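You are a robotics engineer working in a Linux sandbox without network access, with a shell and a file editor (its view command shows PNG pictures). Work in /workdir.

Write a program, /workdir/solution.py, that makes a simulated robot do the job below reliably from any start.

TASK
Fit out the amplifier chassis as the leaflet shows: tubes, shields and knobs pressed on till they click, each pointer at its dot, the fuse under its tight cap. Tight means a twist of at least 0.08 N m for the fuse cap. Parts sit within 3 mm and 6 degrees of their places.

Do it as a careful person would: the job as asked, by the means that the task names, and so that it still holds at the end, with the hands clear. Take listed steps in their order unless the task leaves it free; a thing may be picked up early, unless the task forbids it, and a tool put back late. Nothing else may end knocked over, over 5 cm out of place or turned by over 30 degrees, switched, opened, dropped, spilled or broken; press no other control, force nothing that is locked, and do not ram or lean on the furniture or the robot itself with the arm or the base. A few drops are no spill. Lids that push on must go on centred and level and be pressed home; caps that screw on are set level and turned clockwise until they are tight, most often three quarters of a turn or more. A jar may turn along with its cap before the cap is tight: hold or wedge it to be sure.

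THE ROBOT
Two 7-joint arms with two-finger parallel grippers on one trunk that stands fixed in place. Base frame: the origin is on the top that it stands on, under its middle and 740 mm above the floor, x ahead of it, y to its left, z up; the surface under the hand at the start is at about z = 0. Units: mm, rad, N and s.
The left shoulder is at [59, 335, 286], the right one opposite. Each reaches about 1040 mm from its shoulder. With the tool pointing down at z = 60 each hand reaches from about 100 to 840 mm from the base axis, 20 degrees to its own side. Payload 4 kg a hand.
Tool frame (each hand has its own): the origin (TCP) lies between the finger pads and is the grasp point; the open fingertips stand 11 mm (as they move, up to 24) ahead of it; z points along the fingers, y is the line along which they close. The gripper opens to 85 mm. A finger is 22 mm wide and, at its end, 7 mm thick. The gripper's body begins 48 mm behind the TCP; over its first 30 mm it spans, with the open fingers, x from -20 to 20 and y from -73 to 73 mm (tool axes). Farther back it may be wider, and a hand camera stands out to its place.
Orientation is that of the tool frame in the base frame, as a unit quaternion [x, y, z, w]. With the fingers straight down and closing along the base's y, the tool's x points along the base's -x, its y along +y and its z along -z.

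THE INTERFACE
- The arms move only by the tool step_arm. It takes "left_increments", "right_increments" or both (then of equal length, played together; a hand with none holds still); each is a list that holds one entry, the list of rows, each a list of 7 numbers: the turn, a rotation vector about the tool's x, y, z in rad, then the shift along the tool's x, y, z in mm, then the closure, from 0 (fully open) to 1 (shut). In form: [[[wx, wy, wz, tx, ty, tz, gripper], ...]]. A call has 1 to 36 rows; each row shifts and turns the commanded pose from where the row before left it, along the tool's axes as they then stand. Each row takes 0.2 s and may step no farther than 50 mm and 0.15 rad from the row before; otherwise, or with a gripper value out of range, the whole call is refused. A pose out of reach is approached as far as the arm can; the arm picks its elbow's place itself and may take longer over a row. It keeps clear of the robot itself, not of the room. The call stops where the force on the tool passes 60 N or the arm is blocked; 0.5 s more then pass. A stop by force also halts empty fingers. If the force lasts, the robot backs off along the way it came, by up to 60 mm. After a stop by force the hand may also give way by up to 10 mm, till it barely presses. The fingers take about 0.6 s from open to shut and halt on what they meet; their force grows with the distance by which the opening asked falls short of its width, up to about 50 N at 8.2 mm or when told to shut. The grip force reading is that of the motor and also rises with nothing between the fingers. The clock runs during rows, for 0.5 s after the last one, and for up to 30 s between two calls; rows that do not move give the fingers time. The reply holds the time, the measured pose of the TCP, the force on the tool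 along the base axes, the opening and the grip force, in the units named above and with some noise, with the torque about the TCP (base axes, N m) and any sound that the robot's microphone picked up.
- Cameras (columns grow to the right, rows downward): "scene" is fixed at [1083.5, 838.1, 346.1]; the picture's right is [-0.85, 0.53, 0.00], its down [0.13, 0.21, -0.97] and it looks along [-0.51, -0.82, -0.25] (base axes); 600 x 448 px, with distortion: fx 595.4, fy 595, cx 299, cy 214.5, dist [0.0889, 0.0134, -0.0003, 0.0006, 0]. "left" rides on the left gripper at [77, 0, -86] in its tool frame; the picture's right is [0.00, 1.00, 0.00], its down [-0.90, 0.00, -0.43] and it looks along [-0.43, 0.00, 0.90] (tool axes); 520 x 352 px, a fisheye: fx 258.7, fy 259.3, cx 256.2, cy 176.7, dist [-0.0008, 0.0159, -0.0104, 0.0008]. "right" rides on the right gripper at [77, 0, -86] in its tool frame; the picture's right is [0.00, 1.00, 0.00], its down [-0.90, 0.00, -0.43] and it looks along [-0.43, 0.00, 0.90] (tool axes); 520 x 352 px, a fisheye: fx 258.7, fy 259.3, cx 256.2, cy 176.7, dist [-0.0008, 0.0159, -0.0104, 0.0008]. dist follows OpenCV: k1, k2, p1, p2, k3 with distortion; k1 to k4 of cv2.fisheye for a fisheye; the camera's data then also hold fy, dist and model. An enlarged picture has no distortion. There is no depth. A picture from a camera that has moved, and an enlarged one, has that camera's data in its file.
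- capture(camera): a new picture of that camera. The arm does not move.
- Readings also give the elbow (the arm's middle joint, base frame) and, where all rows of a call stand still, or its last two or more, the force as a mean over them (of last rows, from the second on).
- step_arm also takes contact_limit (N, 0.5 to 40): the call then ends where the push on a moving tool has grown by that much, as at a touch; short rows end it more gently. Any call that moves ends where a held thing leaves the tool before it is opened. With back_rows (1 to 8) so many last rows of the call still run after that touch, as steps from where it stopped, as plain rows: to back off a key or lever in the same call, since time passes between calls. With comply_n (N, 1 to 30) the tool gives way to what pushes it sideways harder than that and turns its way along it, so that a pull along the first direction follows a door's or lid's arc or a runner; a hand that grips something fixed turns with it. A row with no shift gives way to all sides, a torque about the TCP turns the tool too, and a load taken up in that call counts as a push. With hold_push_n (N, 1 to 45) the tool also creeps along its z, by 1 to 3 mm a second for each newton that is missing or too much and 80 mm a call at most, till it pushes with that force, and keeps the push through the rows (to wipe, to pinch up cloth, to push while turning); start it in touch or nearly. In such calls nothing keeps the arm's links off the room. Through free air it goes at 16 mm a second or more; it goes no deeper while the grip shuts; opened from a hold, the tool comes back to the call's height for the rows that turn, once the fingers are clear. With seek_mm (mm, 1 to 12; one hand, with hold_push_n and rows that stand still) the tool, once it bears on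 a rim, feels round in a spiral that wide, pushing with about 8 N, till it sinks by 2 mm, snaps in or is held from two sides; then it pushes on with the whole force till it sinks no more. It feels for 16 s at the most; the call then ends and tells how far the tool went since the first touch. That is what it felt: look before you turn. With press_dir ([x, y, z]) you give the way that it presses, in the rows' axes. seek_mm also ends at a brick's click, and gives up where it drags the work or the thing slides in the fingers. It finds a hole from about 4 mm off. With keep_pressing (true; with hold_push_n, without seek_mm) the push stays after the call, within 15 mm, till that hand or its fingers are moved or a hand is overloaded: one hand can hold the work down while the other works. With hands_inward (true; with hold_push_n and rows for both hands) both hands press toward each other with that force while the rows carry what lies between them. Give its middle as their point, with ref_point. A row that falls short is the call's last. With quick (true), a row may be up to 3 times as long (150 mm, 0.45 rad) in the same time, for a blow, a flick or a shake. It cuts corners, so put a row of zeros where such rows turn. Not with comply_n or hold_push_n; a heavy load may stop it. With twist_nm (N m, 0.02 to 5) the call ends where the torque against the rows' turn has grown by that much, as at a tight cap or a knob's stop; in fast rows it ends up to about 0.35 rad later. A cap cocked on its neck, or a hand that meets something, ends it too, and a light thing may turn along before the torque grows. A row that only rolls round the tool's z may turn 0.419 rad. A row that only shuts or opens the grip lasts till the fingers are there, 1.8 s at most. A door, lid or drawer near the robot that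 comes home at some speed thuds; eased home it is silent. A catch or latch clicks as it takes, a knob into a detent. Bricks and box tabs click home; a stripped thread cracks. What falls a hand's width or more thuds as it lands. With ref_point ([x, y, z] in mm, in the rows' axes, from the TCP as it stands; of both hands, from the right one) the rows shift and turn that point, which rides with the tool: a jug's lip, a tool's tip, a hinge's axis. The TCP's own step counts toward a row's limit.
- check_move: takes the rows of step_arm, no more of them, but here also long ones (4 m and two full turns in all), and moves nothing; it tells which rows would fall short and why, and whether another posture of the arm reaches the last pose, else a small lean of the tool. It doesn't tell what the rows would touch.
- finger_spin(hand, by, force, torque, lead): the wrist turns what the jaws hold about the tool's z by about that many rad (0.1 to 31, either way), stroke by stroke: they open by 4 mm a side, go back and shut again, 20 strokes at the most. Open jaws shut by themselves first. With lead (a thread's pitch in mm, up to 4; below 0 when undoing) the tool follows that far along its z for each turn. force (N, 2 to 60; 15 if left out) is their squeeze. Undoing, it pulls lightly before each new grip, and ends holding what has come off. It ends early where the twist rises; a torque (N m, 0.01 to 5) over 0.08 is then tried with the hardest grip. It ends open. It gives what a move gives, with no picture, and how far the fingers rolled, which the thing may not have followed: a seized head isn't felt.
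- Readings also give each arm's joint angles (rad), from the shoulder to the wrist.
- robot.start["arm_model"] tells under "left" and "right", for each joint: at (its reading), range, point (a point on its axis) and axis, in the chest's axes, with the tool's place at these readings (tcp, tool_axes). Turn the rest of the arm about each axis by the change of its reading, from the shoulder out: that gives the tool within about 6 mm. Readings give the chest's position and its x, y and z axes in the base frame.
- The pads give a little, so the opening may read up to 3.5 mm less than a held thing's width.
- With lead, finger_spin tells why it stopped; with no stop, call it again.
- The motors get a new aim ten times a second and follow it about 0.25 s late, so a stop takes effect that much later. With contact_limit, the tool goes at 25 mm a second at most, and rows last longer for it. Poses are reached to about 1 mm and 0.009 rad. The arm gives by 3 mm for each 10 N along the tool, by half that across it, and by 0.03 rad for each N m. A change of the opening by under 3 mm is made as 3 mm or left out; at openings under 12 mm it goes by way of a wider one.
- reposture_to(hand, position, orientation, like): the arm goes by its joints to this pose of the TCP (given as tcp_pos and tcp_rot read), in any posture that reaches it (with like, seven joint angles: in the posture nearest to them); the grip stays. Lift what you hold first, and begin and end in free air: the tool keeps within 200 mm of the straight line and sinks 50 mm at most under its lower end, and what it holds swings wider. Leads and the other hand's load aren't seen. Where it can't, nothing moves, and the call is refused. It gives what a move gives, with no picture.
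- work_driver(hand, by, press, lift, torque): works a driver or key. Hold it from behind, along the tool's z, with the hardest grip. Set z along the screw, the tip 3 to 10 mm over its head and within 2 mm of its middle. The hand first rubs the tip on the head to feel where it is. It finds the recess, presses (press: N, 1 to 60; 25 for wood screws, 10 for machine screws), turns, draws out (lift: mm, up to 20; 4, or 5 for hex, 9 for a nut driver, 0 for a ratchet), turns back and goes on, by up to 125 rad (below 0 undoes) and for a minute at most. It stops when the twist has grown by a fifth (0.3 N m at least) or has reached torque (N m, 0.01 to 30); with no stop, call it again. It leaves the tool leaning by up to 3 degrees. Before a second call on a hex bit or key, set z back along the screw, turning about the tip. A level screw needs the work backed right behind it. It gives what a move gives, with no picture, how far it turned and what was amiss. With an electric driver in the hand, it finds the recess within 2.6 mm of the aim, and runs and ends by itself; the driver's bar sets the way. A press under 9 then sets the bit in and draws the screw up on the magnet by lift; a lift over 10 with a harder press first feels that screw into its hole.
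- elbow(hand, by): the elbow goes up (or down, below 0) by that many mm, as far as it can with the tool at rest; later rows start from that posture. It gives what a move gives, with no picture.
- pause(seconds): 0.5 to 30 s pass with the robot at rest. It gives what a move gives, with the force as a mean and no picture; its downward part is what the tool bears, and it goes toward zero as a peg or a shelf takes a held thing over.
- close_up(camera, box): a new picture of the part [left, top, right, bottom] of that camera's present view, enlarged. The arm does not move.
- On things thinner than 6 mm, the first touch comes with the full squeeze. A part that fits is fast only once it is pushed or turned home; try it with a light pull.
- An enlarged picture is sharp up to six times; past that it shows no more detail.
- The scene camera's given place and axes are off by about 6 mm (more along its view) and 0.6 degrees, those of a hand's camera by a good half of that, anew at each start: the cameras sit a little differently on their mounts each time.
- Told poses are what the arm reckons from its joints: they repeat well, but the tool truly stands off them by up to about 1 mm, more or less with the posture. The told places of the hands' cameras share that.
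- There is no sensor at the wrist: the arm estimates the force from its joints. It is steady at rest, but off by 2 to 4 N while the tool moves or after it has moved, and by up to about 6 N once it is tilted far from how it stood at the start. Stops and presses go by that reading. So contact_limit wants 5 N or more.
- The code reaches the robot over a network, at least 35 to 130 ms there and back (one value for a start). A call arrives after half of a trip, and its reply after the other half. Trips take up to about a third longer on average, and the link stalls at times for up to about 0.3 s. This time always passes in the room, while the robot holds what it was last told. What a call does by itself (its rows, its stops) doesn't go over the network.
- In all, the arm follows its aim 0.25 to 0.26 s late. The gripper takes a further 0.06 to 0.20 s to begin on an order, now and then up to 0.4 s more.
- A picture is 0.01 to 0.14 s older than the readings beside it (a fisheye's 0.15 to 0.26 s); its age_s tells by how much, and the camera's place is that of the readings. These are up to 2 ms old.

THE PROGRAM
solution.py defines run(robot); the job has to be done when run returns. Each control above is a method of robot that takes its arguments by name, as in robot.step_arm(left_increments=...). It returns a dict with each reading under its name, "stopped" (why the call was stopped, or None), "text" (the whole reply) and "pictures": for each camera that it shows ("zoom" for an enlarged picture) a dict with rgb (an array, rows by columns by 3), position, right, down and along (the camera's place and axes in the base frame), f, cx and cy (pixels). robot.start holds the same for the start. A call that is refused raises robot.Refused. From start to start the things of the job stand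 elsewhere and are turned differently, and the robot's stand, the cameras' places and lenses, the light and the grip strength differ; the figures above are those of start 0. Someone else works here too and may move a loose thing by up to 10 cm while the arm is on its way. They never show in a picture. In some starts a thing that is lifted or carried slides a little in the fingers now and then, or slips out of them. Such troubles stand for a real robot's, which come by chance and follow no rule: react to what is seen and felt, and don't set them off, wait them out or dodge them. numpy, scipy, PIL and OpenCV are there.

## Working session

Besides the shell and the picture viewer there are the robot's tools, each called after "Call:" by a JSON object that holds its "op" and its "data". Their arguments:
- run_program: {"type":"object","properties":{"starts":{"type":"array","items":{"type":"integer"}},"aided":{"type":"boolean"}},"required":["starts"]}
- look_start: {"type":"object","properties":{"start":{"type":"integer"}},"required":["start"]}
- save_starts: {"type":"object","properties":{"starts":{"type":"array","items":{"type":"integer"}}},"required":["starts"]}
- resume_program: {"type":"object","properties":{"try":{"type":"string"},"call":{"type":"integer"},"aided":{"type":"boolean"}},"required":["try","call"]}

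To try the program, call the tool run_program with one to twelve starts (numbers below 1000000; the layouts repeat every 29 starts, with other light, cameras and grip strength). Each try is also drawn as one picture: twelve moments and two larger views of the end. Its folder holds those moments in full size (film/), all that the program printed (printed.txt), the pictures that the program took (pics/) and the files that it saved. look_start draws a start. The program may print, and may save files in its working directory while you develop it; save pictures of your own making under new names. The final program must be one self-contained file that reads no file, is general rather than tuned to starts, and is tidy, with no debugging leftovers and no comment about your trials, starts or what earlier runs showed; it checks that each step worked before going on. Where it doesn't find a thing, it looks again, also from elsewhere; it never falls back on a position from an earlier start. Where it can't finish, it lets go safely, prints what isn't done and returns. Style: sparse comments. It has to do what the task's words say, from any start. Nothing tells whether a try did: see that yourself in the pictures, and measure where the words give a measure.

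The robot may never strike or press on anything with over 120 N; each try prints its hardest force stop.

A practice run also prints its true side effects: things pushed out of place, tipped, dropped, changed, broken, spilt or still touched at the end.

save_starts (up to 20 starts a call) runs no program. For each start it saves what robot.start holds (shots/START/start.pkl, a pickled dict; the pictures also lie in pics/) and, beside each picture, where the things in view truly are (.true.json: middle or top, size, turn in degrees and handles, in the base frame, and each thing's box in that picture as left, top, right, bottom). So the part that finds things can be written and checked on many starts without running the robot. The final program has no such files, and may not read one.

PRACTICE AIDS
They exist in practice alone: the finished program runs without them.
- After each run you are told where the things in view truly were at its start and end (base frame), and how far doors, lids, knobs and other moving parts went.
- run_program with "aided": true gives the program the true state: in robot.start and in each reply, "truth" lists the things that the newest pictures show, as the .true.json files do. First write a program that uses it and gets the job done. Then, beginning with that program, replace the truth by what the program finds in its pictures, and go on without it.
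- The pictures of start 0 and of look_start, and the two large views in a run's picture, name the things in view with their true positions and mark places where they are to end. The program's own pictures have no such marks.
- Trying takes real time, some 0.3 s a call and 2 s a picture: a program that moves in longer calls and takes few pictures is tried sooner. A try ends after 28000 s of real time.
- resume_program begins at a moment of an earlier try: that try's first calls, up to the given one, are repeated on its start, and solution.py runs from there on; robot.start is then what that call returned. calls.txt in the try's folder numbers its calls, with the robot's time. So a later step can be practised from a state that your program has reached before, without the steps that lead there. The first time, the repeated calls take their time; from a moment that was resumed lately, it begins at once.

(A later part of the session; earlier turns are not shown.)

View /workdir/v/m.png

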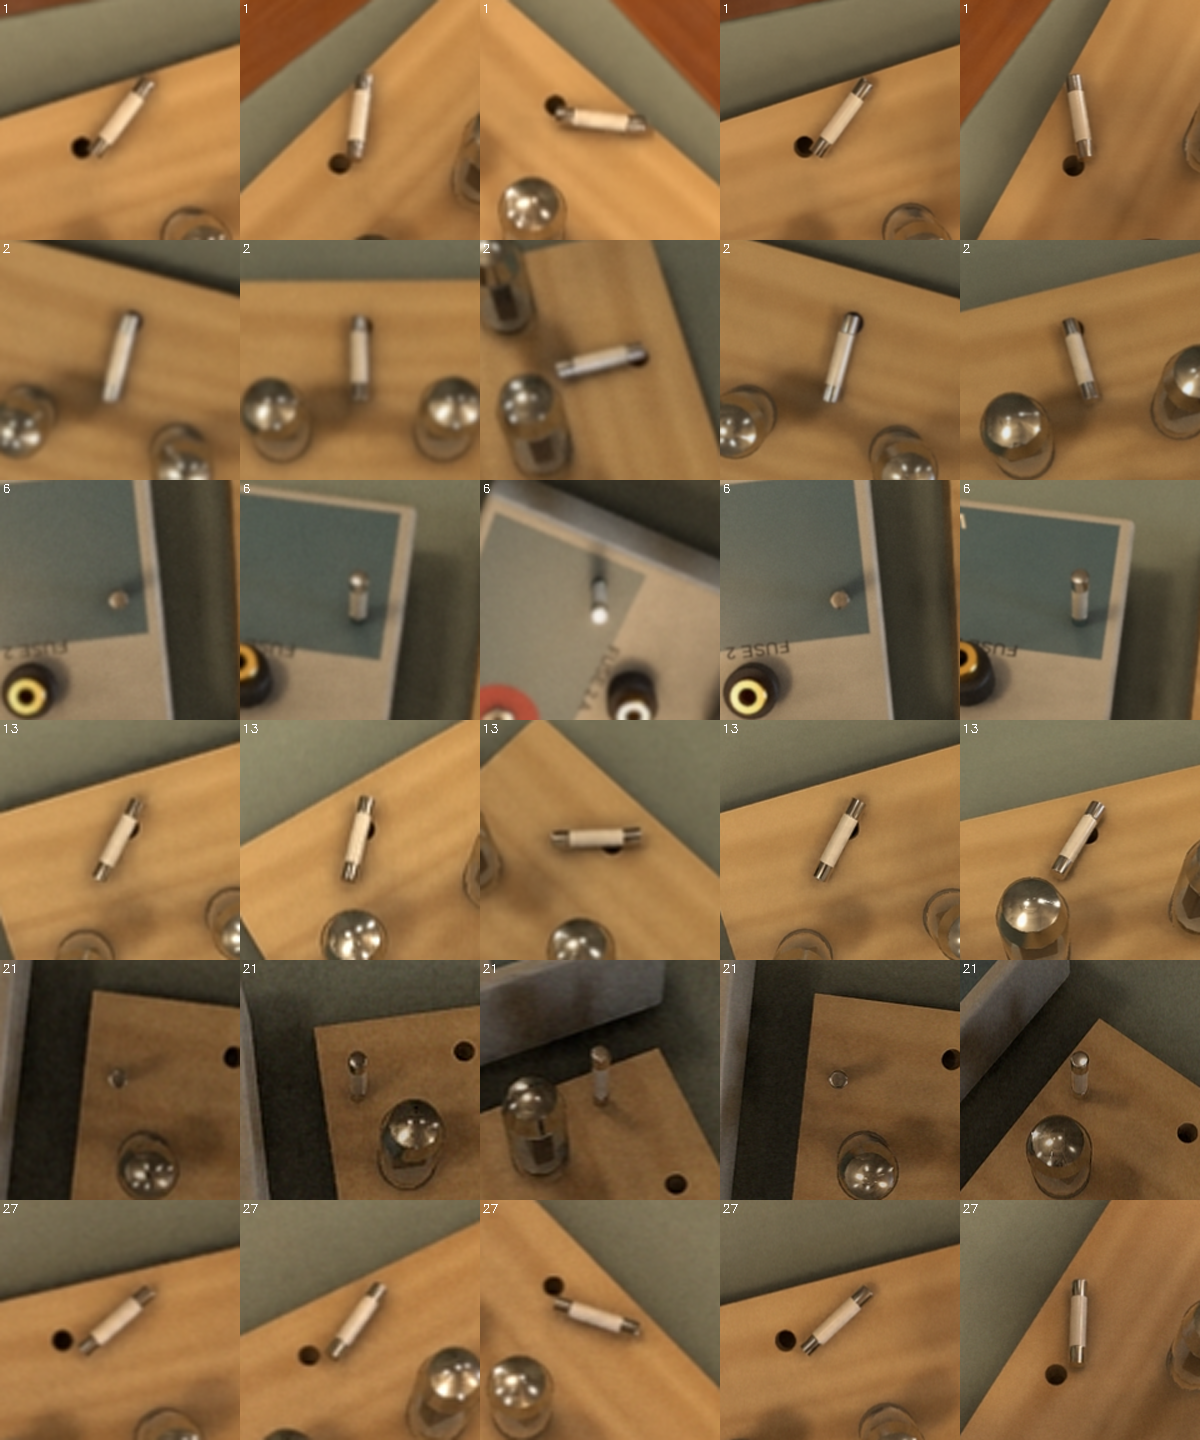

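```bash
cd /workdir && wc -l src/*
```

```text
  147 src/10_geometry.py
  325 src/20_arm.py
  219 src/30_view.py
   75 src/40_chassis.py
  300 src/45_parts.py
  280 src/50_bench.py
  231 src/60_plan.py
  154 src/70_survey.py
  277 src/80_job.py
 2008 total
```

```bash
cd /workdir && cat src/10_geometry* src/20_arm*
```

```text
"""Fits out the tube amplifier chassis. Lengths in mm, angles in degrees unless named rad."""
import copy
import itertools
from dataclasses import dataclass, replace
from functools import cache, cached_property, partial

import cv2
import numpy as np
from scipy import ndimage
from scipy.optimize import least_squares
from scipy.spatial.transform import Rotation

UP = np.array([0., 0., 1.])


class Trouble(Exception):
    """A step did not work out."""


class Refusal(Trouble):
    """The robot would not carry out a call."""


# ---------------------------------------------------------------- geometry

def vec(*values):
    return np.array(values, float)


def norm(v):
    return np.sqrt(np.einsum('...i,...i', v, v))


def unit(v):
    return v / np.maximum(norm(v), 1e-9)[..., None]


def wrap(angle, period=360):
    return (angle + period / 2) % period - period / 2


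def turn(axis, angle):
    return Rotation.from_rotvec(np.radians(angle)[..., None] * np.eye(3)['xyz'.index(axis)]).as_matrix()


def heading(v):
    return np.degrees(np.arctan2(v[..., 1], v[..., 0]))


def toward(angle):
    return turn('z', angle)[..., 0]


def lean(azimuth, tilt):
    """Tool axes: fingers down, leaning toward the azimuth; the camera is on top for tilt > 0."""
    return turn('z', azimuth) @ turn('y', -np.asarray(tilt)) @ np.diag([1., -1., -1.])


def grid(*axes):
    return np.stack(np.meshgrid(*axes, indexing='ij'), -1).reshape(-1, len(axes)).astype(float)


@dataclass
class Pose:
    """One frame, or a stack of them."""
    p: np.ndarray
    R: np.ndarray

    def __matmul__(self, other):
        return Pose(self.p + (self.R @ other.p[..., None])[..., 0], self.R @ other.R)

    def __getitem__(self, index):
        return Pose(self.p[index], self.R[index])

    def __add__(self, shift):
        return Pose(self.p + shift, self.R)

    def __sub__(self, shift):
        return Pose(self.p - shift, self.R)

    def inverse(self):
        back = np.swapaxes(self.R, -1, -2)
        return Pose(-(back @ self.p[..., None])[..., 0], back)

    def apply(self, points):
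        return points @ np.swapaxes(self.R, -1, -2) + self.p[..., None, :]

    def at(self, x, y, z):
        return self.p + self.R @ vec(x, y, z)

    @property
    def z(self):
        return self.R[..., 2]

    @property
    def yaw(self):
        return heading(self.R[..., 0])


def placed(x, y, yaw=0., z=0.):
    return Pose(vec(x, y, z), turn('z', yaw))


class Box:
    def __init__(self, frame, xs, ys, zs):
        low, high = np.sort(vec(xs, ys, zs)).T
        self.frame = Pose(frame.at(*(low + high) / 2), frame.R)
        self.half = (high - low) / 2

    def outside(self, local):
        return np.abs(local) - self.half[:, None]

    def distance(self, points):
        d = self.outside(self.frame.R.T @ (points - self.frame.p).reshape(-1, 3).T)
        return (np.sqrt((np.maximum(d, 0) ** 2).sum(0)) + np.minimum(d.max(0), 0)).reshape(points.shape[:-1])

    def grown(self, margin):
        bigger = copy.copy(self)
        bigger.half = self.half + margin
        return bigger

    def corners(self):
        return self.frame.apply(grid(*[(-h, h) for h in self.half]))


class Rod(Box):
    def __init__(self, frame, radius, zs):
        super().__init__(frame, (-radius, radius), (-radius, radius), zs)

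    def outside(self, local):
        return np.array([np.hypot(*local[:2]), np.abs(local[2])]) - self.half[1:, None]


def clearance(centres, radii, solids, cap=20.):
    """Least distance, up to cap, of each set of balls (..., M, 3) from the solids; the bench may be nearer."""
    height = centres[..., 2] - radii
    least = np.minimum(np.minimum(4 * (height - 1.5), height + 7), cap)
    sets = centres.reshape(-1, *centres.shape[-2:])
    low, high = sets.min(0, initial=1e9), sets.max(0, initial=-1e9)
    for solid in solids:
        extent = np.abs(solid.frame.R) @ solid.half
        near = norm(np.maximum(np.maximum(low - solid.frame.p, solid.frame.p - high) - extent, 0)) < radii + cap
        if near.any():
            least[..., near] = np.minimum(least[..., near], solid.distance(centres[..., near, :]) - radii[near])
    return least.min(-1)


# ---------------------------------------------------------------- arms

UPPER_ARM, FOREARM, HAND_LENGTH, REACH = 421., 314.4, 309.5, 728.
OPEN = 85.


def fingertip(gap):
    """How far the fingertips stand ahead of the TCP."""
    return np.sqrt(57.5 ** 2 - (gap / 2 - 5.7) ** 2) - 33


@cache
def hand_balls(gap):
    """Centres and radii of balls that cover the hand, in tool axes."""
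    h, tip = gap / 2, fingertip(gap)
    finger = [(x, h + 3.5, tip - z, 3.5) for x in (-8.3, 0, 8.3) for z in (2.7, 10, 18, 26, 34)]
    finger += [(x, h + 9, tip - z, 4.5) for x in (-4, 4) for z in (10, 20, 30)]
    finger += [(x, h + y, tip - z, 9) for x in (-10, 10) for y, z in ((8, 45), (23, 50))]
    for a in (1 / 3, 2 / 3, 1):
        finger += [(x, (1 - a) * (h + 23) + a * (50 + 0.3 * h), (1 - a) * (tip - 50) - a * (58 + 0.6 * h), 12)
                   for x in (-7, 7)]
        finger += [(x, (1 - a) * (h + 8) + a * 15, (1 - a) * (tip - 45) - a * 75, 11) for x in (-11, 11)]
    finger += [(0, 20, -85, 26), (60, 30, -155, 26)]
    balls = finger + [(x, -y, z, r) for x, y, z, r in finger]
    balls += [(0, 0, -66, 20), (82, 0, -97, 23), (52, 0, -114, 12), (60, 0, -155, 26)]
    balls += [(x, 0, -112, 30) for x in (-14, 14)] + [(0, 0, -z, 46) for z in (135, 170, 205, 240)]
    balls += [(0, 0, -275, 55), (0, 0, -HAND_LENGTH, 65)]
    balls = np.array(balls)
    return balls[:, :3], balls[:, 3]


class Arm:
    def __init__(self, rig, side):
        self.rig, self.side = rig, side
        start = rig.robot.start
        model, chest = start['arm_model'][side], vec(*start['chest position'])
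        self.zero, self.limits = vec(*model['at']), np.abs(model['range'])[:, 1]
        self.points, self.axes = model['point'] + chest, unit(np.array(model['axis']))
        self.tool = Pose(model['tcp'] + chest, Rotation.from_matrix(np.transpose(model['tool_axes'])).as_matrix())
        self.shoulder = vec(*self.points[0, :2], self.points[1, 2])
        self.aim, self.opening = self.pose, OPEN
        outward = np.sign(self.shoulder[1])
        self.parking = Pose(vec(330, 520 * outward, 420), lean(30 * outward, 10))
        parked = placed(self.shoulder[0], -self.shoulder[1], -35 * outward)
        self.body = [Rod(placed(*self.shoulder[:2]), 55, (0, 340)), Rod(parked, 80, (0, 790)),
                     Box(parked, (0, 420), (-95, 95), (400, 800))]
        self.fisheye = start['pictures'][side]
        self.mount = self.pose.inverse() @ told_pose(self.fisheye)
        self.mount_error, self.bench_colour, self.shunned = np.zeros(6), None, []

    def reading(self, name):
        return np.array(self.rig.reply[f'{self.side}_{name}'], float)

    @property
    def pose(self):
        return Pose(self.reading('tcp_pos'), Rotation.from_quat(self.reading('tcp_rot')).as_matrix())

    @property
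    def gap(self):
        return float(self.reading('finger_gap'))

    @property
    def camera(self):
        return self.mount @ nudge(self.mount_error)

    def azimuth(self, point):
        return heading(point - self.shoulder)

    def forward(self, q):
        """Tool pose, joint points and joint axes at the joint angles q (..., 7) in rad."""
        frame, points, axes = Pose(np.zeros(3), np.eye(3)), [], []
        for point, axis, angle in zip(self.points, self.axes, np.moveaxis(q - self.zero, -1, 0)):
            R = Rotation.from_rotvec(angle[..., None] * axis).as_matrix()
            frame = frame @ Pose(point - R @ point, R)
            points.append(frame.at(*point))
            axes.append(frame.R @ axis)
        return frame @ self.tool, np.stack(points, -2), np.stack(axes, -2)

    def outline(self, tool):
        """Wrist, raised elbow and spare reach for tool poses."""
        wrist = tool.p - HAND_LENGTH * tool.z
        span, along = norm(wrist - self.shoulder), unit(wrist - self.shoulder)
        cos = np.clip((UPPER_ARM ** 2 + span ** 2 - FOREARM ** 2) / (2 * UPPER_ARM * span), -1, 1)[..., None]
        elbow = self.shoulder + UPPER_ARM * (cos * along + np.sqrt(1 - cos ** 2) * unit(UP - along * along[..., 2:]))
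        bend = np.arccos(np.clip((unit(wrist - elbow) * tool.z).sum(-1), -1, 1))
        return wrist, elbow, np.min([REACH - span, span - 320, 300 * (self.limits[5] - 0.12 - bend), 200 * (bend - 0.25)], 0)

    def guess(self, tool):
        wrist, elbow, _ = self.outline(tool)
        upper, q = unit(elbow - self.shoulder), np.zeros(7)
        q[0] = np.radians(self.azimuth(wrist)) * self.axes[0, 2]
        q[1] = np.arctan2(upper @ toward(self.azimuth(wrist)), upper[2])
        q[3] = max(np.arccos(np.clip(upper @ unit(wrist - elbow), -1, 1)), 0.3)
        straight, _, axes = self.forward(q)
        F = np.c_[np.cross(axes[5], axes[4]), axes[5], axes[4]]
        M = F.T @ tool.R @ straight.R.T @ F
        sign = 1 if M[0, 2] > -0.2 * abs(M[1, 2]) else -1
        q[4:] = (np.arctan2(sign * M[1, 2], sign * M[0, 2]), sign * np.arccos(np.clip(M[2, 2], -1, 1)),
                 np.arctan2(sign * M[2, 1], -sign * M[2, 0]) * np.sign(axes[6] @ axes[4]))
        return q

    def solve(self, tool, spare=0.35, near=None):
        """Joint angles for a tool pose with the elbow high and the wrist off its stops, or None."""
        wrist, _, slack = self.outline(tool)
        if slack < 0:
            return None
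        q, along = self.guess(tool) if near is None else near, unit(wrist - self.shoulder)
        for swivel in (0, 20, -20, 35, -35):
            normal = Rotation.from_rotvec(np.radians(swivel) * along).apply(unit(np.cross(UP, along)))
            found = self.converge(q, tool, normal)
            if found is not None and (self.limits - np.abs(found) > [0.2, 0.1, 0.2, 0.1, 0.3, 0.1, spare]).all() \
                    and abs(found[5]) > 0.25 and found[3] > 0.2:
                return found
        return None

    def converge(self, q, tool, normal):
        for _ in range(25):
            now, points, axes = self.forward(q)
            error = np.r_[(tool.p - now.p) / 300, Rotation.from_matrix(tool.R @ now.R.T).as_rotvec(),
                          (points[1] - points[3]) @ normal / 300]
            if norm(error) < 1e-3:
                return wrap(q, 2 * np.pi)
            J = np.r_[np.cross(axes, now.p - points).T / 300, axes.T,
                      [np.cross(axes, points[3] - points) @ normal / 300 * (np.arange(7) < 3)]]
            step = np.linalg.solve(J.T @ J + 1e-5 * np.eye(7), J.T @ error)
            q = q + step / max(1, np.abs(step).max() / 0.4)
        return None

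    def room(self, tool, gap, solids, load=None, joints=None):
        """Clearance of hand, forearm and load (balls in tool axes) at the tool poses, with the other arm parked."""
        centres, radii = hand_balls(gap)
        if load is not None:
            centres, radii = np.r_[centres, load[0]], np.r_[radii, load[1]]
        wrist, elbow = joints or self.outline(tool)[:2]
        forearm = wrist[..., None, :] + np.linspace(0.15, 1, 7)[:, None] * (elbow - wrist)[..., None, :]
        return clearance(np.concatenate([tool.apply(centres), forearm], -2), np.r_[radii, [65] * 7], solids + self.body)

    def reluctance(self, tools):
        """Extra cost of tool poses like those at which the arm has come to grief."""
        return sum(25 * ((norm(tools.p - tool.p) < 80) & ((tools.R * tool.R).sum((1, 2)) > 2.85)) for tool in self.shunned)

    def follow(self, poses, still=0, **options):
        """Sends the aim through the poses; True if it got to the end."""
        rows, closure = [], float(np.clip(1 - self.opening / OPEN, 0, 1))
        for pose in poses:
            step = self.aim.inverse() @ pose
            rows.append([*Rotation.from_matrix(step.R).as_rotvec().tolist(), *step.p.tolist(), closure])
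            self.aim = pose
        rows += [[0.] * 6 + [closure]] * still
        for first in range(0, len(rows), 36):
            reply = self.rig.call('step_arm', **{f'{self.side}_increments': [rows[first:first + 36]]}, **options)
            if reply['stopped'] or any(words in reply['text'] for words in ('as far as the arm can', 'leant on')):
                self.aim = self.pose
                return False
        return True

    def move(self, goal, step=20., still=0, **options):
        start = self.aim
        swing = Rotation.from_matrix(start.R.T @ goal.R).as_rotvec()
        count = int(max(norm(goal.p - start.p) / step, norm(swing) / 0.12)) + 1
        return self.follow([Pose(start.p + a * (goal.p - start.p), start.R @ Rotation.from_rotvec(a * swing).as_matrix())
                            for a in np.arange(1, count + 1) / count], still, **options)

    def settle(self, goal, tolerance=0.4):
        """Moves to the goal and takes up what the joints fall short."""
        self.move(goal, 15, still=1)
        for _ in range(4):
            miss = goal.p - self.pose.p
            if norm(miss[:2]) < tolerance and abs(miss[2]) < 2 * tolerance:
                break
            self.move(self.aim + 0.7 * miss.clip(-3, 3), still=1)

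    def press(self, limit):
        """Presses straight down ever harder till it clicks, then eases off; True if it clicked."""
        heard, rest = len(self.rig.sounds), self.reading('contact_force')
        for _ in range(12):
            force = self.reading('contact_force') - rest
            if self.rig.clicked(heard) or force[2] > limit:
                break
            self.move(self.aim + force * [0.2, 0.2, 0] - 4.5 * UP, 2.5, still=1)
        self.move(Pose(self.pose.p, self.aim.R), 4, still=1)
        return self.rig.clicked(heard)

    def feel_for_hole(self, width):
        """Feels round on a rim; True if the load sank in or is held from all sides, else it is lifted clear."""
        heard, start = len(self.rig.sounds), self.pose.p
        self.follow([], still=3, hold_push_n=12, seek_mm=width, press_dir=(-UP @ self.aim.R).tolist())
        if 'sank' in self.rig.reply['text'] or self.rig.clicked(heard):
            return True
        self.reposture(self.pose, self.reading('joint angles'))
        return norm((self.pose.p - start)[:2]) < 1.5 or not self.rise(15)

    def rise(self, height):
        """Goes straight up, as far as the reach allows; False if something holds the hand down."""
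        steps, start = np.arange(1., height + 1), self.pose.p[2]
        tools = Pose(self.aim.p + steps[:, None] * UP, np.tile(self.aim.R, (len(steps), 1, 1)))
        goal = self.aim + np.cumprod(self.outline(tools)[2] > -3).sum() * UP
        return any(self.move(goal, 5, still=1, contact_limit=12) for _ in range(2)) or self.pose.p[2] > start + 4

    def grip(self, gap):
        self.opening = gap
        self.follow([], still=1)
        return self.gap

    def room_at(self, q, solids, load):
        tool, points, _ = self.forward(q)
        return self.room(tool, round(self.gap), solids, load, (points[..., 5, :], points[..., 3, :]))

    def swing_is_clear(self, a, b, solids, load):
        q = np.linspace(a, b, int(np.abs(b - a).max() / 0.03) + 3)
        room = self.room_at(q, solids, load)
        leaving, arriving = (room[end] - 2 + 60 * np.abs(q - q[end]).max(1) for end in (0, -1))
        return (room >= np.minimum(np.minimum(leaving, arriving), 18)).all()

    def ladder(self, foot, solids, load):
        """Postures ever higher over a posture, each shifted toward room and reach."""
        tool, rungs, gap = self.forward(foot)[0], [], round(self.gap)
        asides = np.r_[[(0, 0, 0)], *(share * toward(np.arange(0, 360, 30.)) for share in (0.4, 0.9))]
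        for height in (20, 30, 40, 50, 60, 70, 80, 80):
            if tool.p[2] > 420:
                break
            tools = Pose(tool.p + height * (UP + asides), np.tile(tool.R, (len(asides), 1, 1)))
            merit = np.minimum(self.room(tools, gap, solids, load), self.outline(tools)[2]) - 3 * norm(asides)
            for index in np.argsort(-merit)[:6]:
                if (q := self.solve(tools[index], 0.2, (rungs or [foot])[-1])) is not None:
                    rungs += [q] * bool(self.room_at(q, solids, load) > 1)
                    break
            tool = tools[index if q is not None else merit.argmax()]
        return rungs

    def link(self, stops, solids, load):
        """Few clear swings from the first of the postures to the last by way of the others, or None."""
        ways, unreached = [stops[:1]], stops[1:]
        for way in ways:
            for index in reversed(range(len(unreached))):
                if self.swing_is_clear(way[-1], unreached[index], solids, load):
                    ways.append(way + [unreached.pop(index)])
                    if ways[-1][-1] is stops[-1]:
                        return ways[-1]
        return None

    def route(self, goal, solids, load=None, detours=0):
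        """Postures that lead to the goal over whatever is in the way, or None."""
        start, end = self.reading('joint angles'), self.solve(goal, 0.2)
        if end is None or self.room_at(end, solids, load) < -1:
            return None
        if self.swing_is_clear(start, end, solids, load):
            return [start, end]
        up, down = ([q, *self.ladder(q, solids, load)] for q in (start, end))
        for rungs in (up, down):
            rungs += [rungs[-1] - raised * np.eye(7)[1] for raised in (0.15, 0.35)]
        way, stops, chance = self.link(up + down[::-1], solids, load), np.array(up + down), np.random.default_rng(0)
        for spread in (0.08, 0.16, 0.3)[:detours]:
            if not way:
                others = chance.choice(stops, 120) + spread * chance.normal(size=(120, 7)) * [1, 1, 0.3, 1, 1, 1, 1]
                usable = (np.abs(others) < self.limits - 0.15).all(1) & (np.abs(others[:, [3, 5]]) > 0.25).all(1)
                way = self.link(up + [*others[usable & (self.room_at(others, solids, load) > 4)][:50]] + down[::-1], solids, load)
        return way

    def travel(self, goal, solids, load=None, route=None):
        route = route or self.route(goal, solids, load, 3)
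        try:
            if not route:
                raise Trouble('no free way for the arm')
            for leg in zip(route, route[1:]):
                self.swing(*leg, goal if leg[1] is route[-1] else None)
        except Trouble:
            if 'left the tool' not in self.rig.reply['text']:
                self.shunned.append(goal)
            raise
        self.follow([], still=1)

    def swing(self, a, b, goal=None):
        way = self.forward(np.linspace(a, b, 21))[0]
        bulge = norm(way.p - np.linspace(way.p[0], way.p[-1], 21)).max()
        if bulge < 150 and way.p[:, 2].min() > way.p[[0, -1], 2].min() - 35:
            try:
                return self.reposture(goal or way[-1], b)
            except Refusal:
                if np.abs(b - a).max() < 0.3:
                    raise
        self.swing(a, (a + b) / 2)
        self.swing((a + b) / 2, b, goal)

    def reposture(self, goal, like):
        reply = self.rig.call('reposture_to', hand=self.side, position=goal.p.tolist(),
                              orientation=Rotation.from_matrix(goal.R).as_quat().tolist(), like=like.tolist())
        if reply['stopped'] or norm(self.pose.p - goal.p) > 5:
            self.aim = self.pose
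            raise Trouble('the arm was held up on its way')
        self.aim = goal

    def look(self, centre=None, radius=None):
        """A picture from this hand: all of it, or enlarged to a ball round the centre."""
        if centre is None:
            return View(self.rig.call('capture', camera=self.side)['pictures'][self.side], self)
        eye = self.pose @ self.camera
        rim = centre + radius * vec((1, 0, 0), (-1, 0, 0), (0, 1, 0), (0, -1, 0)) @ eye.R.T
        pixels = project(self.fisheye, eye, rim)
        size = self.fisheye['rgb'].shape[1::-1]
        low = np.clip(pixels.min(0), 0, np.subtract(size, 40))
        box = np.r_[low, np.clip(pixels.max(0), low + 40, size)]
        return View(self.rig.call('close_up', camera=self.side, box=box.round().astype(int).tolist())['pictures']['zoom'],
                    self)


class Rig:
    """The robot, its latest readings and what it has heard."""

    def __init__(self, robot):
        self.robot, self.reply, self.sounds = robot, robot.start, []
        self.arms = [Arm(self, 'left'), Arm(self, 'right')]

    def call(self, name, **arguments):
        try:
            reply = getattr(self.robot, name)(**arguments)
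        except self.robot.Refused as refusal:
            raise Refusal(f'{name} was refused: {refusal}') from None
        if 'left_tcp_pos' in reply:
            self.reply = reply
        self.sounds += [line for line in reply['text'].splitlines() if line.startswith('heard')]
        return reply

    def clicked(self, since):
        return any('snap' in sound or 'click' in sound for sound in self.sounds[since:])
```

```bash
cd /workdir && cat src/30_view* src/40_chassis*
```

```text
# ---------------------------------------------------------------- pictures

def told_pose(picture):
    R = np.c_[picture['right'], picture['down'], picture['along']]
    return Pose(vec(*picture['position']), Rotation.from_matrix(R).as_matrix())


def nudge(error):
    """A small displacement: three shifts, then three turns in degrees."""
    return Pose(error[:3], Rotation.from_rotvec(np.radians(error[3:])).as_matrix())


def project(lens, eye, points):
    local = (points - eye.p) @ eye.R
    flat, depth = local[..., :2], local[..., 2:]
    if lens.get('model') == 'fisheye':
        angle = np.arctan2(norm(flat)[..., None], depth)
        flat = unit(flat) * angle * np.polyval([*lens['dist'][::-1], 1], np.minimum(angle, 1.3) ** 2)
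    else:
        flat = flat / np.maximum(depth, 1)
    return flat * [lens['f'], lens.get('fy', lens['f'])] + [lens['cx'], lens['cy']]


def sample(image, pixels):
    pixels = np.clip(pixels, -1e4, 1e4).astype(np.float32)
    return cv2.remap(image, pixels[..., 0], pixels[..., 1], cv2.INTER_LINEAR, borderMode=cv2.BORDER_REPLICATE)


def in_sight(origin, points, solids):
    """Which points no solid's box hides from the origin."""
    seen, ways = np.ones(points.shape[:-1], bool), unit(points - origin)
    for solid in solids:
        toward_it = solid.frame.p - origin
        if toward_it @ toward_it - (ways @ toward_it).max(initial=0) ** 2 > solid.half @ solid.half:
            continue
        eye, ray = -toward_it @ solid.frame.R, (points - origin) @ solid.frame.R + 1e-9
        a, b = (-solid.half - eye) / ray, (solid.half - eye) / ray
        enter, leave = np.minimum(a, b).max(-1), np.maximum(a, b).min(-1)
        seen &= (enter > leave) | (enter > 0.999) | (leave < 0)
    return seen


class View:
    def __init__(self, picture, arm):
        self.lens, self.arm, self.told = picture, arm, told_pose(picture)
        self.image = cv2.GaussianBlur(picture['rgb'].astype(np.float32), (0, 0), 0.6)
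        self.free = np.ones(self.image.shape[:2], np.uint8)
        self.free[[0, 1, -2, -1]] = self.free[:, [0, 1, -2, -1]] = 0
        self.mask_fingers(arm.gap)

    @property
    def eye(self):
        return self.told @ nudge(self.arm.mount_error)

    @property
    def tool(self):
        return self.told @ self.arm.mount.inverse()

    @cached_property
    def colours(self):
        """The picture's opponent colours less the bench's."""
        colours = opponents(self.image)
        seen = cv2.blur(colours, (5, 5))[self.free > 0][::5]
        bench = self.arm.bench_colour
        for width in (0.05, 0.04, 0.03):
            near = (np.abs(seen - bench) < [1.5, width, 3 * width]).all(1)
            if near.mean() > 0.04:
                bench = np.median(seen[near], 0)
        return colours - bench.astype(np.float32)

    @cached_property
    def likeness(self):
        """For each named colour, how like it each pixel is, from 0 to 1."""
        light, red, blue = cv2.split(cv2.GaussianBlur(self.colours, (0, 0), 1.1))
        tint = red + 0.25 * blue
        glare = tint + 0.1 * blue + 0.25 * np.maximum(light - 0.15, 0)
        grey = band(tint, 0.02, 0.065, 0.16, 0.21) * band(blue, -0.27, -0.18, 0.2, 0.3)
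        warm = np.maximum(band(red, 0.04, 0.08, 0.17, 0.22), band(self.image[..., 0], 236, 248, 256, 257) * (red < 0.17))
        return dict(bench=band(glare, -0.06, -0.025, 0.025, 0.06) * band(blue, -0.2, -0.12, 0.16, 0.24),
                    paper=band(glare, 0.025, 0.06, 0.2, 0.28) * band(blue, -0.28, -0.18, 0.18, 0.28),
                    wood=band(red, 0.1, 0.16, 0.34, 0.42) * band(blue, -0.7, -0.55, -0.28, -0.18),
                    metal=grey, black=grey * np.clip(0.5 - 1.3 * light, 0.3, 1),
                    cream=warm * band(blue + red / 2, -0.235, -0.175, -0.05, -0.005) * np.clip(1 + 2 * light, 0, 1),
                    brown=band(red, 0.25, 0.38, 0.62, 0.8) * np.clip(0.3 - 3 * light, 0, 1),
                    red=band(red, 0.3, 0.5, 2, 3) * band(blue, -0.65, -0.52, 0, 0.1),
                    blue=band(red, -2, -1, -0.3, -0.15) * band(blue, 0.3, 0.5, 2, 3))

    def project(self, points):
        return project(self.lens, self.eye, points)

    def pick(self, image, points):
        return sample(image, self.project(points).reshape(len(points), -1, 2)).reshape(points.shape[:-1] + image.shape[2:])

    def mask_fingers(self, gap):
        h, tip, slack = gap / 2, fingertip(gap), 1 if self.arm.mount_error.any() else 6
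        blocks = [(11, h, h + 8, tip, tip - 38), (8, h, h + 14, tip - 5, tip - 38), (20, h - 2, h + 36, tip - 36, -75),
                  (20, 0, h, -47, -75)]
        for (x, near, far, front, back), side in itertools.product(blocks, (-1, 1)):
            corners = grid(np.linspace(-x - slack, x + slack, 3), side * np.linspace(near - slack, far + slack, 3),
                           np.linspace(back, front + slack, 3))
            outline = cv2.convexHull(self.project(self.tool.apply(corners)).round().astype(np.int32))
            cv2.fillConvexPoly(self.free, outline, 0)

    def shows(self, points, solids=()):
        """Which points are in the picture with nothing in front of them."""
        pixels = self.project(points).round().astype(int)
        rows, columns = self.free.shape
        seen = self.free[pixels[..., 1].clip(0, rows - 1), pixels[..., 0].clip(0, columns - 1)] > 0
        return seen & in_sight(self.eye.p, points, solids)

    def find_edges(self, points, outward, tangents, tints, reach):
        """Looks across model edges for the strongest step; a tint is the colour step outward, or zero for any.

        Returns the strengths, the pixels found and the picture's directions across the edges.
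        """
        pixels = self.project(points)
        along = unit(self.project(points + 0.1 * tangents) - pixels)
        across = along[:, ::-1] * [1, -1]
        across *= np.sign(((self.project(points + 0.1 * outward) - pixels) * across).sum(1) + 1e-12)[:, None]
        span = np.maximum(reach * self.lens['f'] / norm(points - self.eye.p), 2)
        count = 2 * int(min(span.max(), 30)) + 5
        offsets = span[:, None] * np.linspace(-1, 1, count)
        line = pixels[:, None] + offsets[..., None] * across[:, None]
        profile = sum(sample(self.image, line + shift * along[:, None]) for shift in (-1, 0, 1)) / 3
        pitch = offsets[:, 1] - offsets[:, 0]
        step = np.gradient(profile, axis=1) / (pitch[:, None, None] * (profile.mean((1, 2), keepdims=True) + 25))
        strength = np.where(tints.any(1)[:, None], np.einsum('nkc,nc->nk', step, unit(tints)), norm(step))
        best, rows = strength[:, 1:-1].argmax(1) + 1, np.arange(len(points))
        before, peak, after = (strength[rows, best + k] for k in (-1, 0, 1))
        fine = np.clip(0.5 * (after - before) / np.maximum(2 * peak - before - after, 1e-6), -1, 1)
        found = pixels + (offsets[rows, best] + fine * pitch)[:, None] * across
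        return np.where(peak >= np.maximum(before, after), peak, 0), found, across


class Sheet:
    """A level raster over the bench: rows run along x, columns along y."""

    def __init__(self, xs, ys, pitch):
        self.pitch, self.origin = pitch, vec(xs[0], ys[0])
        self.xy = np.stack(np.meshgrid(np.arange(*xs, pitch), np.arange(*ys, pitch), indexing='ij'), -1)

    def points(self, z):
        return np.dstack([self.xy, np.full(self.xy.shape[:2], z)])

    def cell(self, points):
        index = ((points[..., :2] - self.origin) / self.pitch).round().astype(int)
        return tuple(np.moveaxis(index.clip(0, np.subtract(self.xy.shape[:2], 1)), -1, 0))


def band(values, a, b, c, d):
    """Rises from 0 at a to 1 at b, and falls from c to d."""
    return np.clip(np.minimum((values - a) / (b - a), (d - values) / (d - c)), 0, 1)


def opponents(rgb):
    """Log brightness, red against green, blue against yellow."""
    r, g, b = np.moveaxis(np.log(np.asarray(rgb, np.float32) + 12), -1, 0)
    return np.stack([(r + g + b) / 3, r - g, b - (r + g) / 2], -1)


def match_edges(view, frame, edges, reach, solids):
    """Those of a thing's level edge points that were found, their pixels and the directions across them."""
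    local, outward, tints = edges
    points, outward = frame.apply(local), outward @ frame.R.T
    strength, pixels, across = view.find_edges(points, outward, np.cross(UP, outward), tints, reach)
    seen = view.shows(points + UP, solids)
    good = seen & (strength > 0.035)
    return local[good], pixels[good], across[good], seen.sum()


def fit_edges(view, frame, edges, solids=(), reaches=(4, 2.5, 1.2, 0.8)):
    """The thing's frame as this view shows it, and the share of its visible edges that agree."""
    for reach in reaches:
        local, pixels, across, seen = match_edges(view, frame, edges, reach, solids)
        if len(local) < 30:
            return frame, 0.
        scale = norm(frame.apply(local) - view.eye.p) / view.lens['f']

        def moved(v):
            return frame @ placed(v[0], v[1], v[3], v[2])

        def misses(v):
            miss = ((view.project(moved(v).apply(local)) - pixels) * across).sum(1) * scale
            return np.r_[miss, 0.15 * moved(v).p[2], 0.02 * v]

        fit = least_squares(misses, np.zeros(4), loss='cauchy', f_scale=reach / 4)
        frame = moved(fit.x)
    return frame, (np.abs(fit.fun[:-5]) < 0.5).sum() / seen


def edge_model(circles, lines):
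    """Points, outward directions and colour steps of level circles and straight edges."""
    edges = []
    for places, radius, z, tint in circles:
        ways = toward(np.arange(0, 360, 15 if radius > 5 else 22.5))
        edges += [(vec(*place, z) + radius * way, way, tint) for place in places for way in ways]
    for middle, way, half, tint in lines:
        edges += [(middle + s * np.cross(UP, way), way, tint) for s in np.linspace(-half, half, int(half / 4))]
    return [np.array(column, float) for column in zip(*edges)]


def best_match(image, draw, radius, sheet, yaws, method=cv2.TM_CCOEFF_NORMED):
    """Score and pose of the best match of a pattern; draw(x, y) gives its channels and where it counts."""
    steps = np.arange(-int(radius / sheet.pitch), int(radius / sheet.pitch) + 1) * sheet.pitch
    x, y = np.meshgrid(steps, steps, indexing='ij')
    border = len(steps) // 2
    image = cv2.copyMakeBorder(image.astype(np.float32), *[border] * 4, cv2.BORDER_REPLICATE)
    best = (-1, None)
    for yaw in yaws:
        c, s, _ = toward(yaw)
        pattern, mask = draw(c * x + s * y, c * y - s * x)
        score = cv2.matchTemplate(image, pattern.astype(np.float32), method, mask=mask.astype(np.uint8))
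        score[~(np.abs(score) <= 1)] = -1
        cell = np.unravel_index(score.argmax(), score.shape)
        if score[cell] > best[0]:
            best = (score[cell], placed(*sheet.xy[cell], yaw))
    return best


# ---------------------------------------------------------------- the chassis
# Its frame: origin on the bench under the middle of the row of small sockets, x toward the knobs.

DECK = 54.
OCTALS = [(-58, -60), (-58, 0), (-58, 60)]
NOVALS = [(0, -30), (0, 30), (0, 90)]
SHAFTS = [(56, -90), (56, -30), (56, 30), (56, 90)]
DOTS = [(32.5, y) for _, y in SHAFTS]
HOLDER = (10, -125)
BRIGHTER, DARKER, REDDER = (1, 1, 1), (-1, -1, -1), (1, -0.5, -0.5)

CHASSIS_EDGES = edge_model(
    [(DOTS, 3.5, DECK, DARKER), (SHAFTS[:1], 17.5, DECK, np.negative(REDDER)), (SHAFTS[1:3], 17.5, DECK, (0, 1, 1)),
     (SHAFTS[3:], 17.5, DECK, DARKER), (OCTALS, 10, 65.6, BRIGHTER), (NOVALS, 6.65, 63.4, (1, 0.4, 0.1))],
    [(vec(57 + 30.93 * side, 0, DECK), (side, 0, 0), 168, BRIGHTER) for side in (-1, 1)]
    + [(vec(57, 173.8 * side, DECK), (0, side, 0), 26, BRIGHTER) for side in (-1, 1)])


def chassis_solids(frame):
    solids = [Box(frame, (-96, 95), (-180, 180), (0, DECK))]
    for side in (-1, 1):
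        solids += [Box(frame, (-70, -42), (95 * side, 168 * side), (0, 115)),
                   Box(frame, (-86, -24), (104 * side, 155 * side), (0, 111))]
    for places, radius, top in ((OCTALS, 18, 66), (NOVALS, 11.5, 63.5), (SHAFTS, 3.2, 70.5), ([HOLDER], 11, 75)):
        solids += [Rod(frame @ placed(*place), radius, (DECK - 1, top)) for place in places]
    return solids


def draw_chassis(x, y):
    rgb = np.full(x.shape + (3,), (120, 120, 90))
    rgb[(np.abs(x) < 95) & (np.abs(y) < 180)] = (165, 140, 105)
    rgb[(np.abs(x - 57) < 31) & (np.abs(y) < 174)] = (85, 90, 80)
    rgb[(np.abs(x + 56) < 28) & (np.abs(np.abs(y) - 132) < 34)] = (60, 48, 38)
    dark = (50, 38, 28)
    for places, radius, colour in ((OCTALS, 18, (220, 195, 150)), (OCTALS, 10, dark), (NOVALS, 11.5, (150, 85, 42)),
                                   (NOVALS, 6.5, dark), (SHAFTS[:1], 17.5, (190, 60, 40)), (SHAFTS[1:3], 17.5, (75, 60, 48)),
                                   (SHAFTS[3:], 17.5, (220, 180, 115)), ([HOLDER], 11, dark)):
        for a, b in places:
            rgb[np.hypot(x - a, y - b) < radius] = colour
    return cv2.GaussianBlur(opponents(rgb) * [1, 2, 2], (0, 0), 0.8), (np.abs(x) < 102) & (np.abs(y) < 186)


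def spot_chassis(view):
    sheet = Sheet((400, 900), (view.eye.p[1] - 520, view.eye.p[1] + 520), 5)
    score, rough = best_match(opponents(view.pick(view.image, sheet.points(DECK + 4))) * [1, 2, 2], draw_chassis, 215, sheet,
                              range(0, 360, 8))
    sheet = Sheet(rough.p[0] + vec(-230, 230), rough.p[1] + vec(-230, 230), 2.5)
    return best_match(opponents(view.pick(view.image, sheet.points(DECK + 4))) * [1, 2, 2], draw_chassis, 215, sheet,
                      rough.yaw + np.arange(-6, 6.1, 1.5))


def calibrate(arm, views, frame, solids):
    """Finds how the hand's camera sits on its mount from views of the chassis; returns the chassis frame."""
    matches = []
    for view in views:
        seen, share = fit_edges(view, frame, CHASSIS_EDGES, solids, (9, 6, 4, 2.5, 1.2))
        if share > 0.45:
            matches.append((view, *match_edges(view, seen, CHASSIS_EDGES, 1, solids)[:3]))
    if len(matches) < 3:
        raise Trouble('too few clear views of the chassis')

    def misses(v):
        chassis, shifts = frame @ placed(*v[6:9]), v[9:].reshape(-1, 3)
        terms = [0.3 * v[:3] / 4, 0.3 * v[3:6] / 0.4, 0.3 * shifts.ravel() / 0.4]
        for (view, local, pixels, across), shift in zip(matches, shifts):
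            eye = view.told @ nudge(v[:6]) + shift
            miss = ((project(view.lens, eye, chassis.apply(local)) - pixels) * across).sum(1)
            terms.append(0.3 * np.arcsinh(miss / 0.3) / 3)
        return np.concatenate(terms)

    fit = least_squares(misses, np.r_[arm.mount_error, np.zeros(3 + 3 * len(matches))])
    arm.mount_error = fit.x[:6]
    return frame @ placed(*fit.x[6:9])
```

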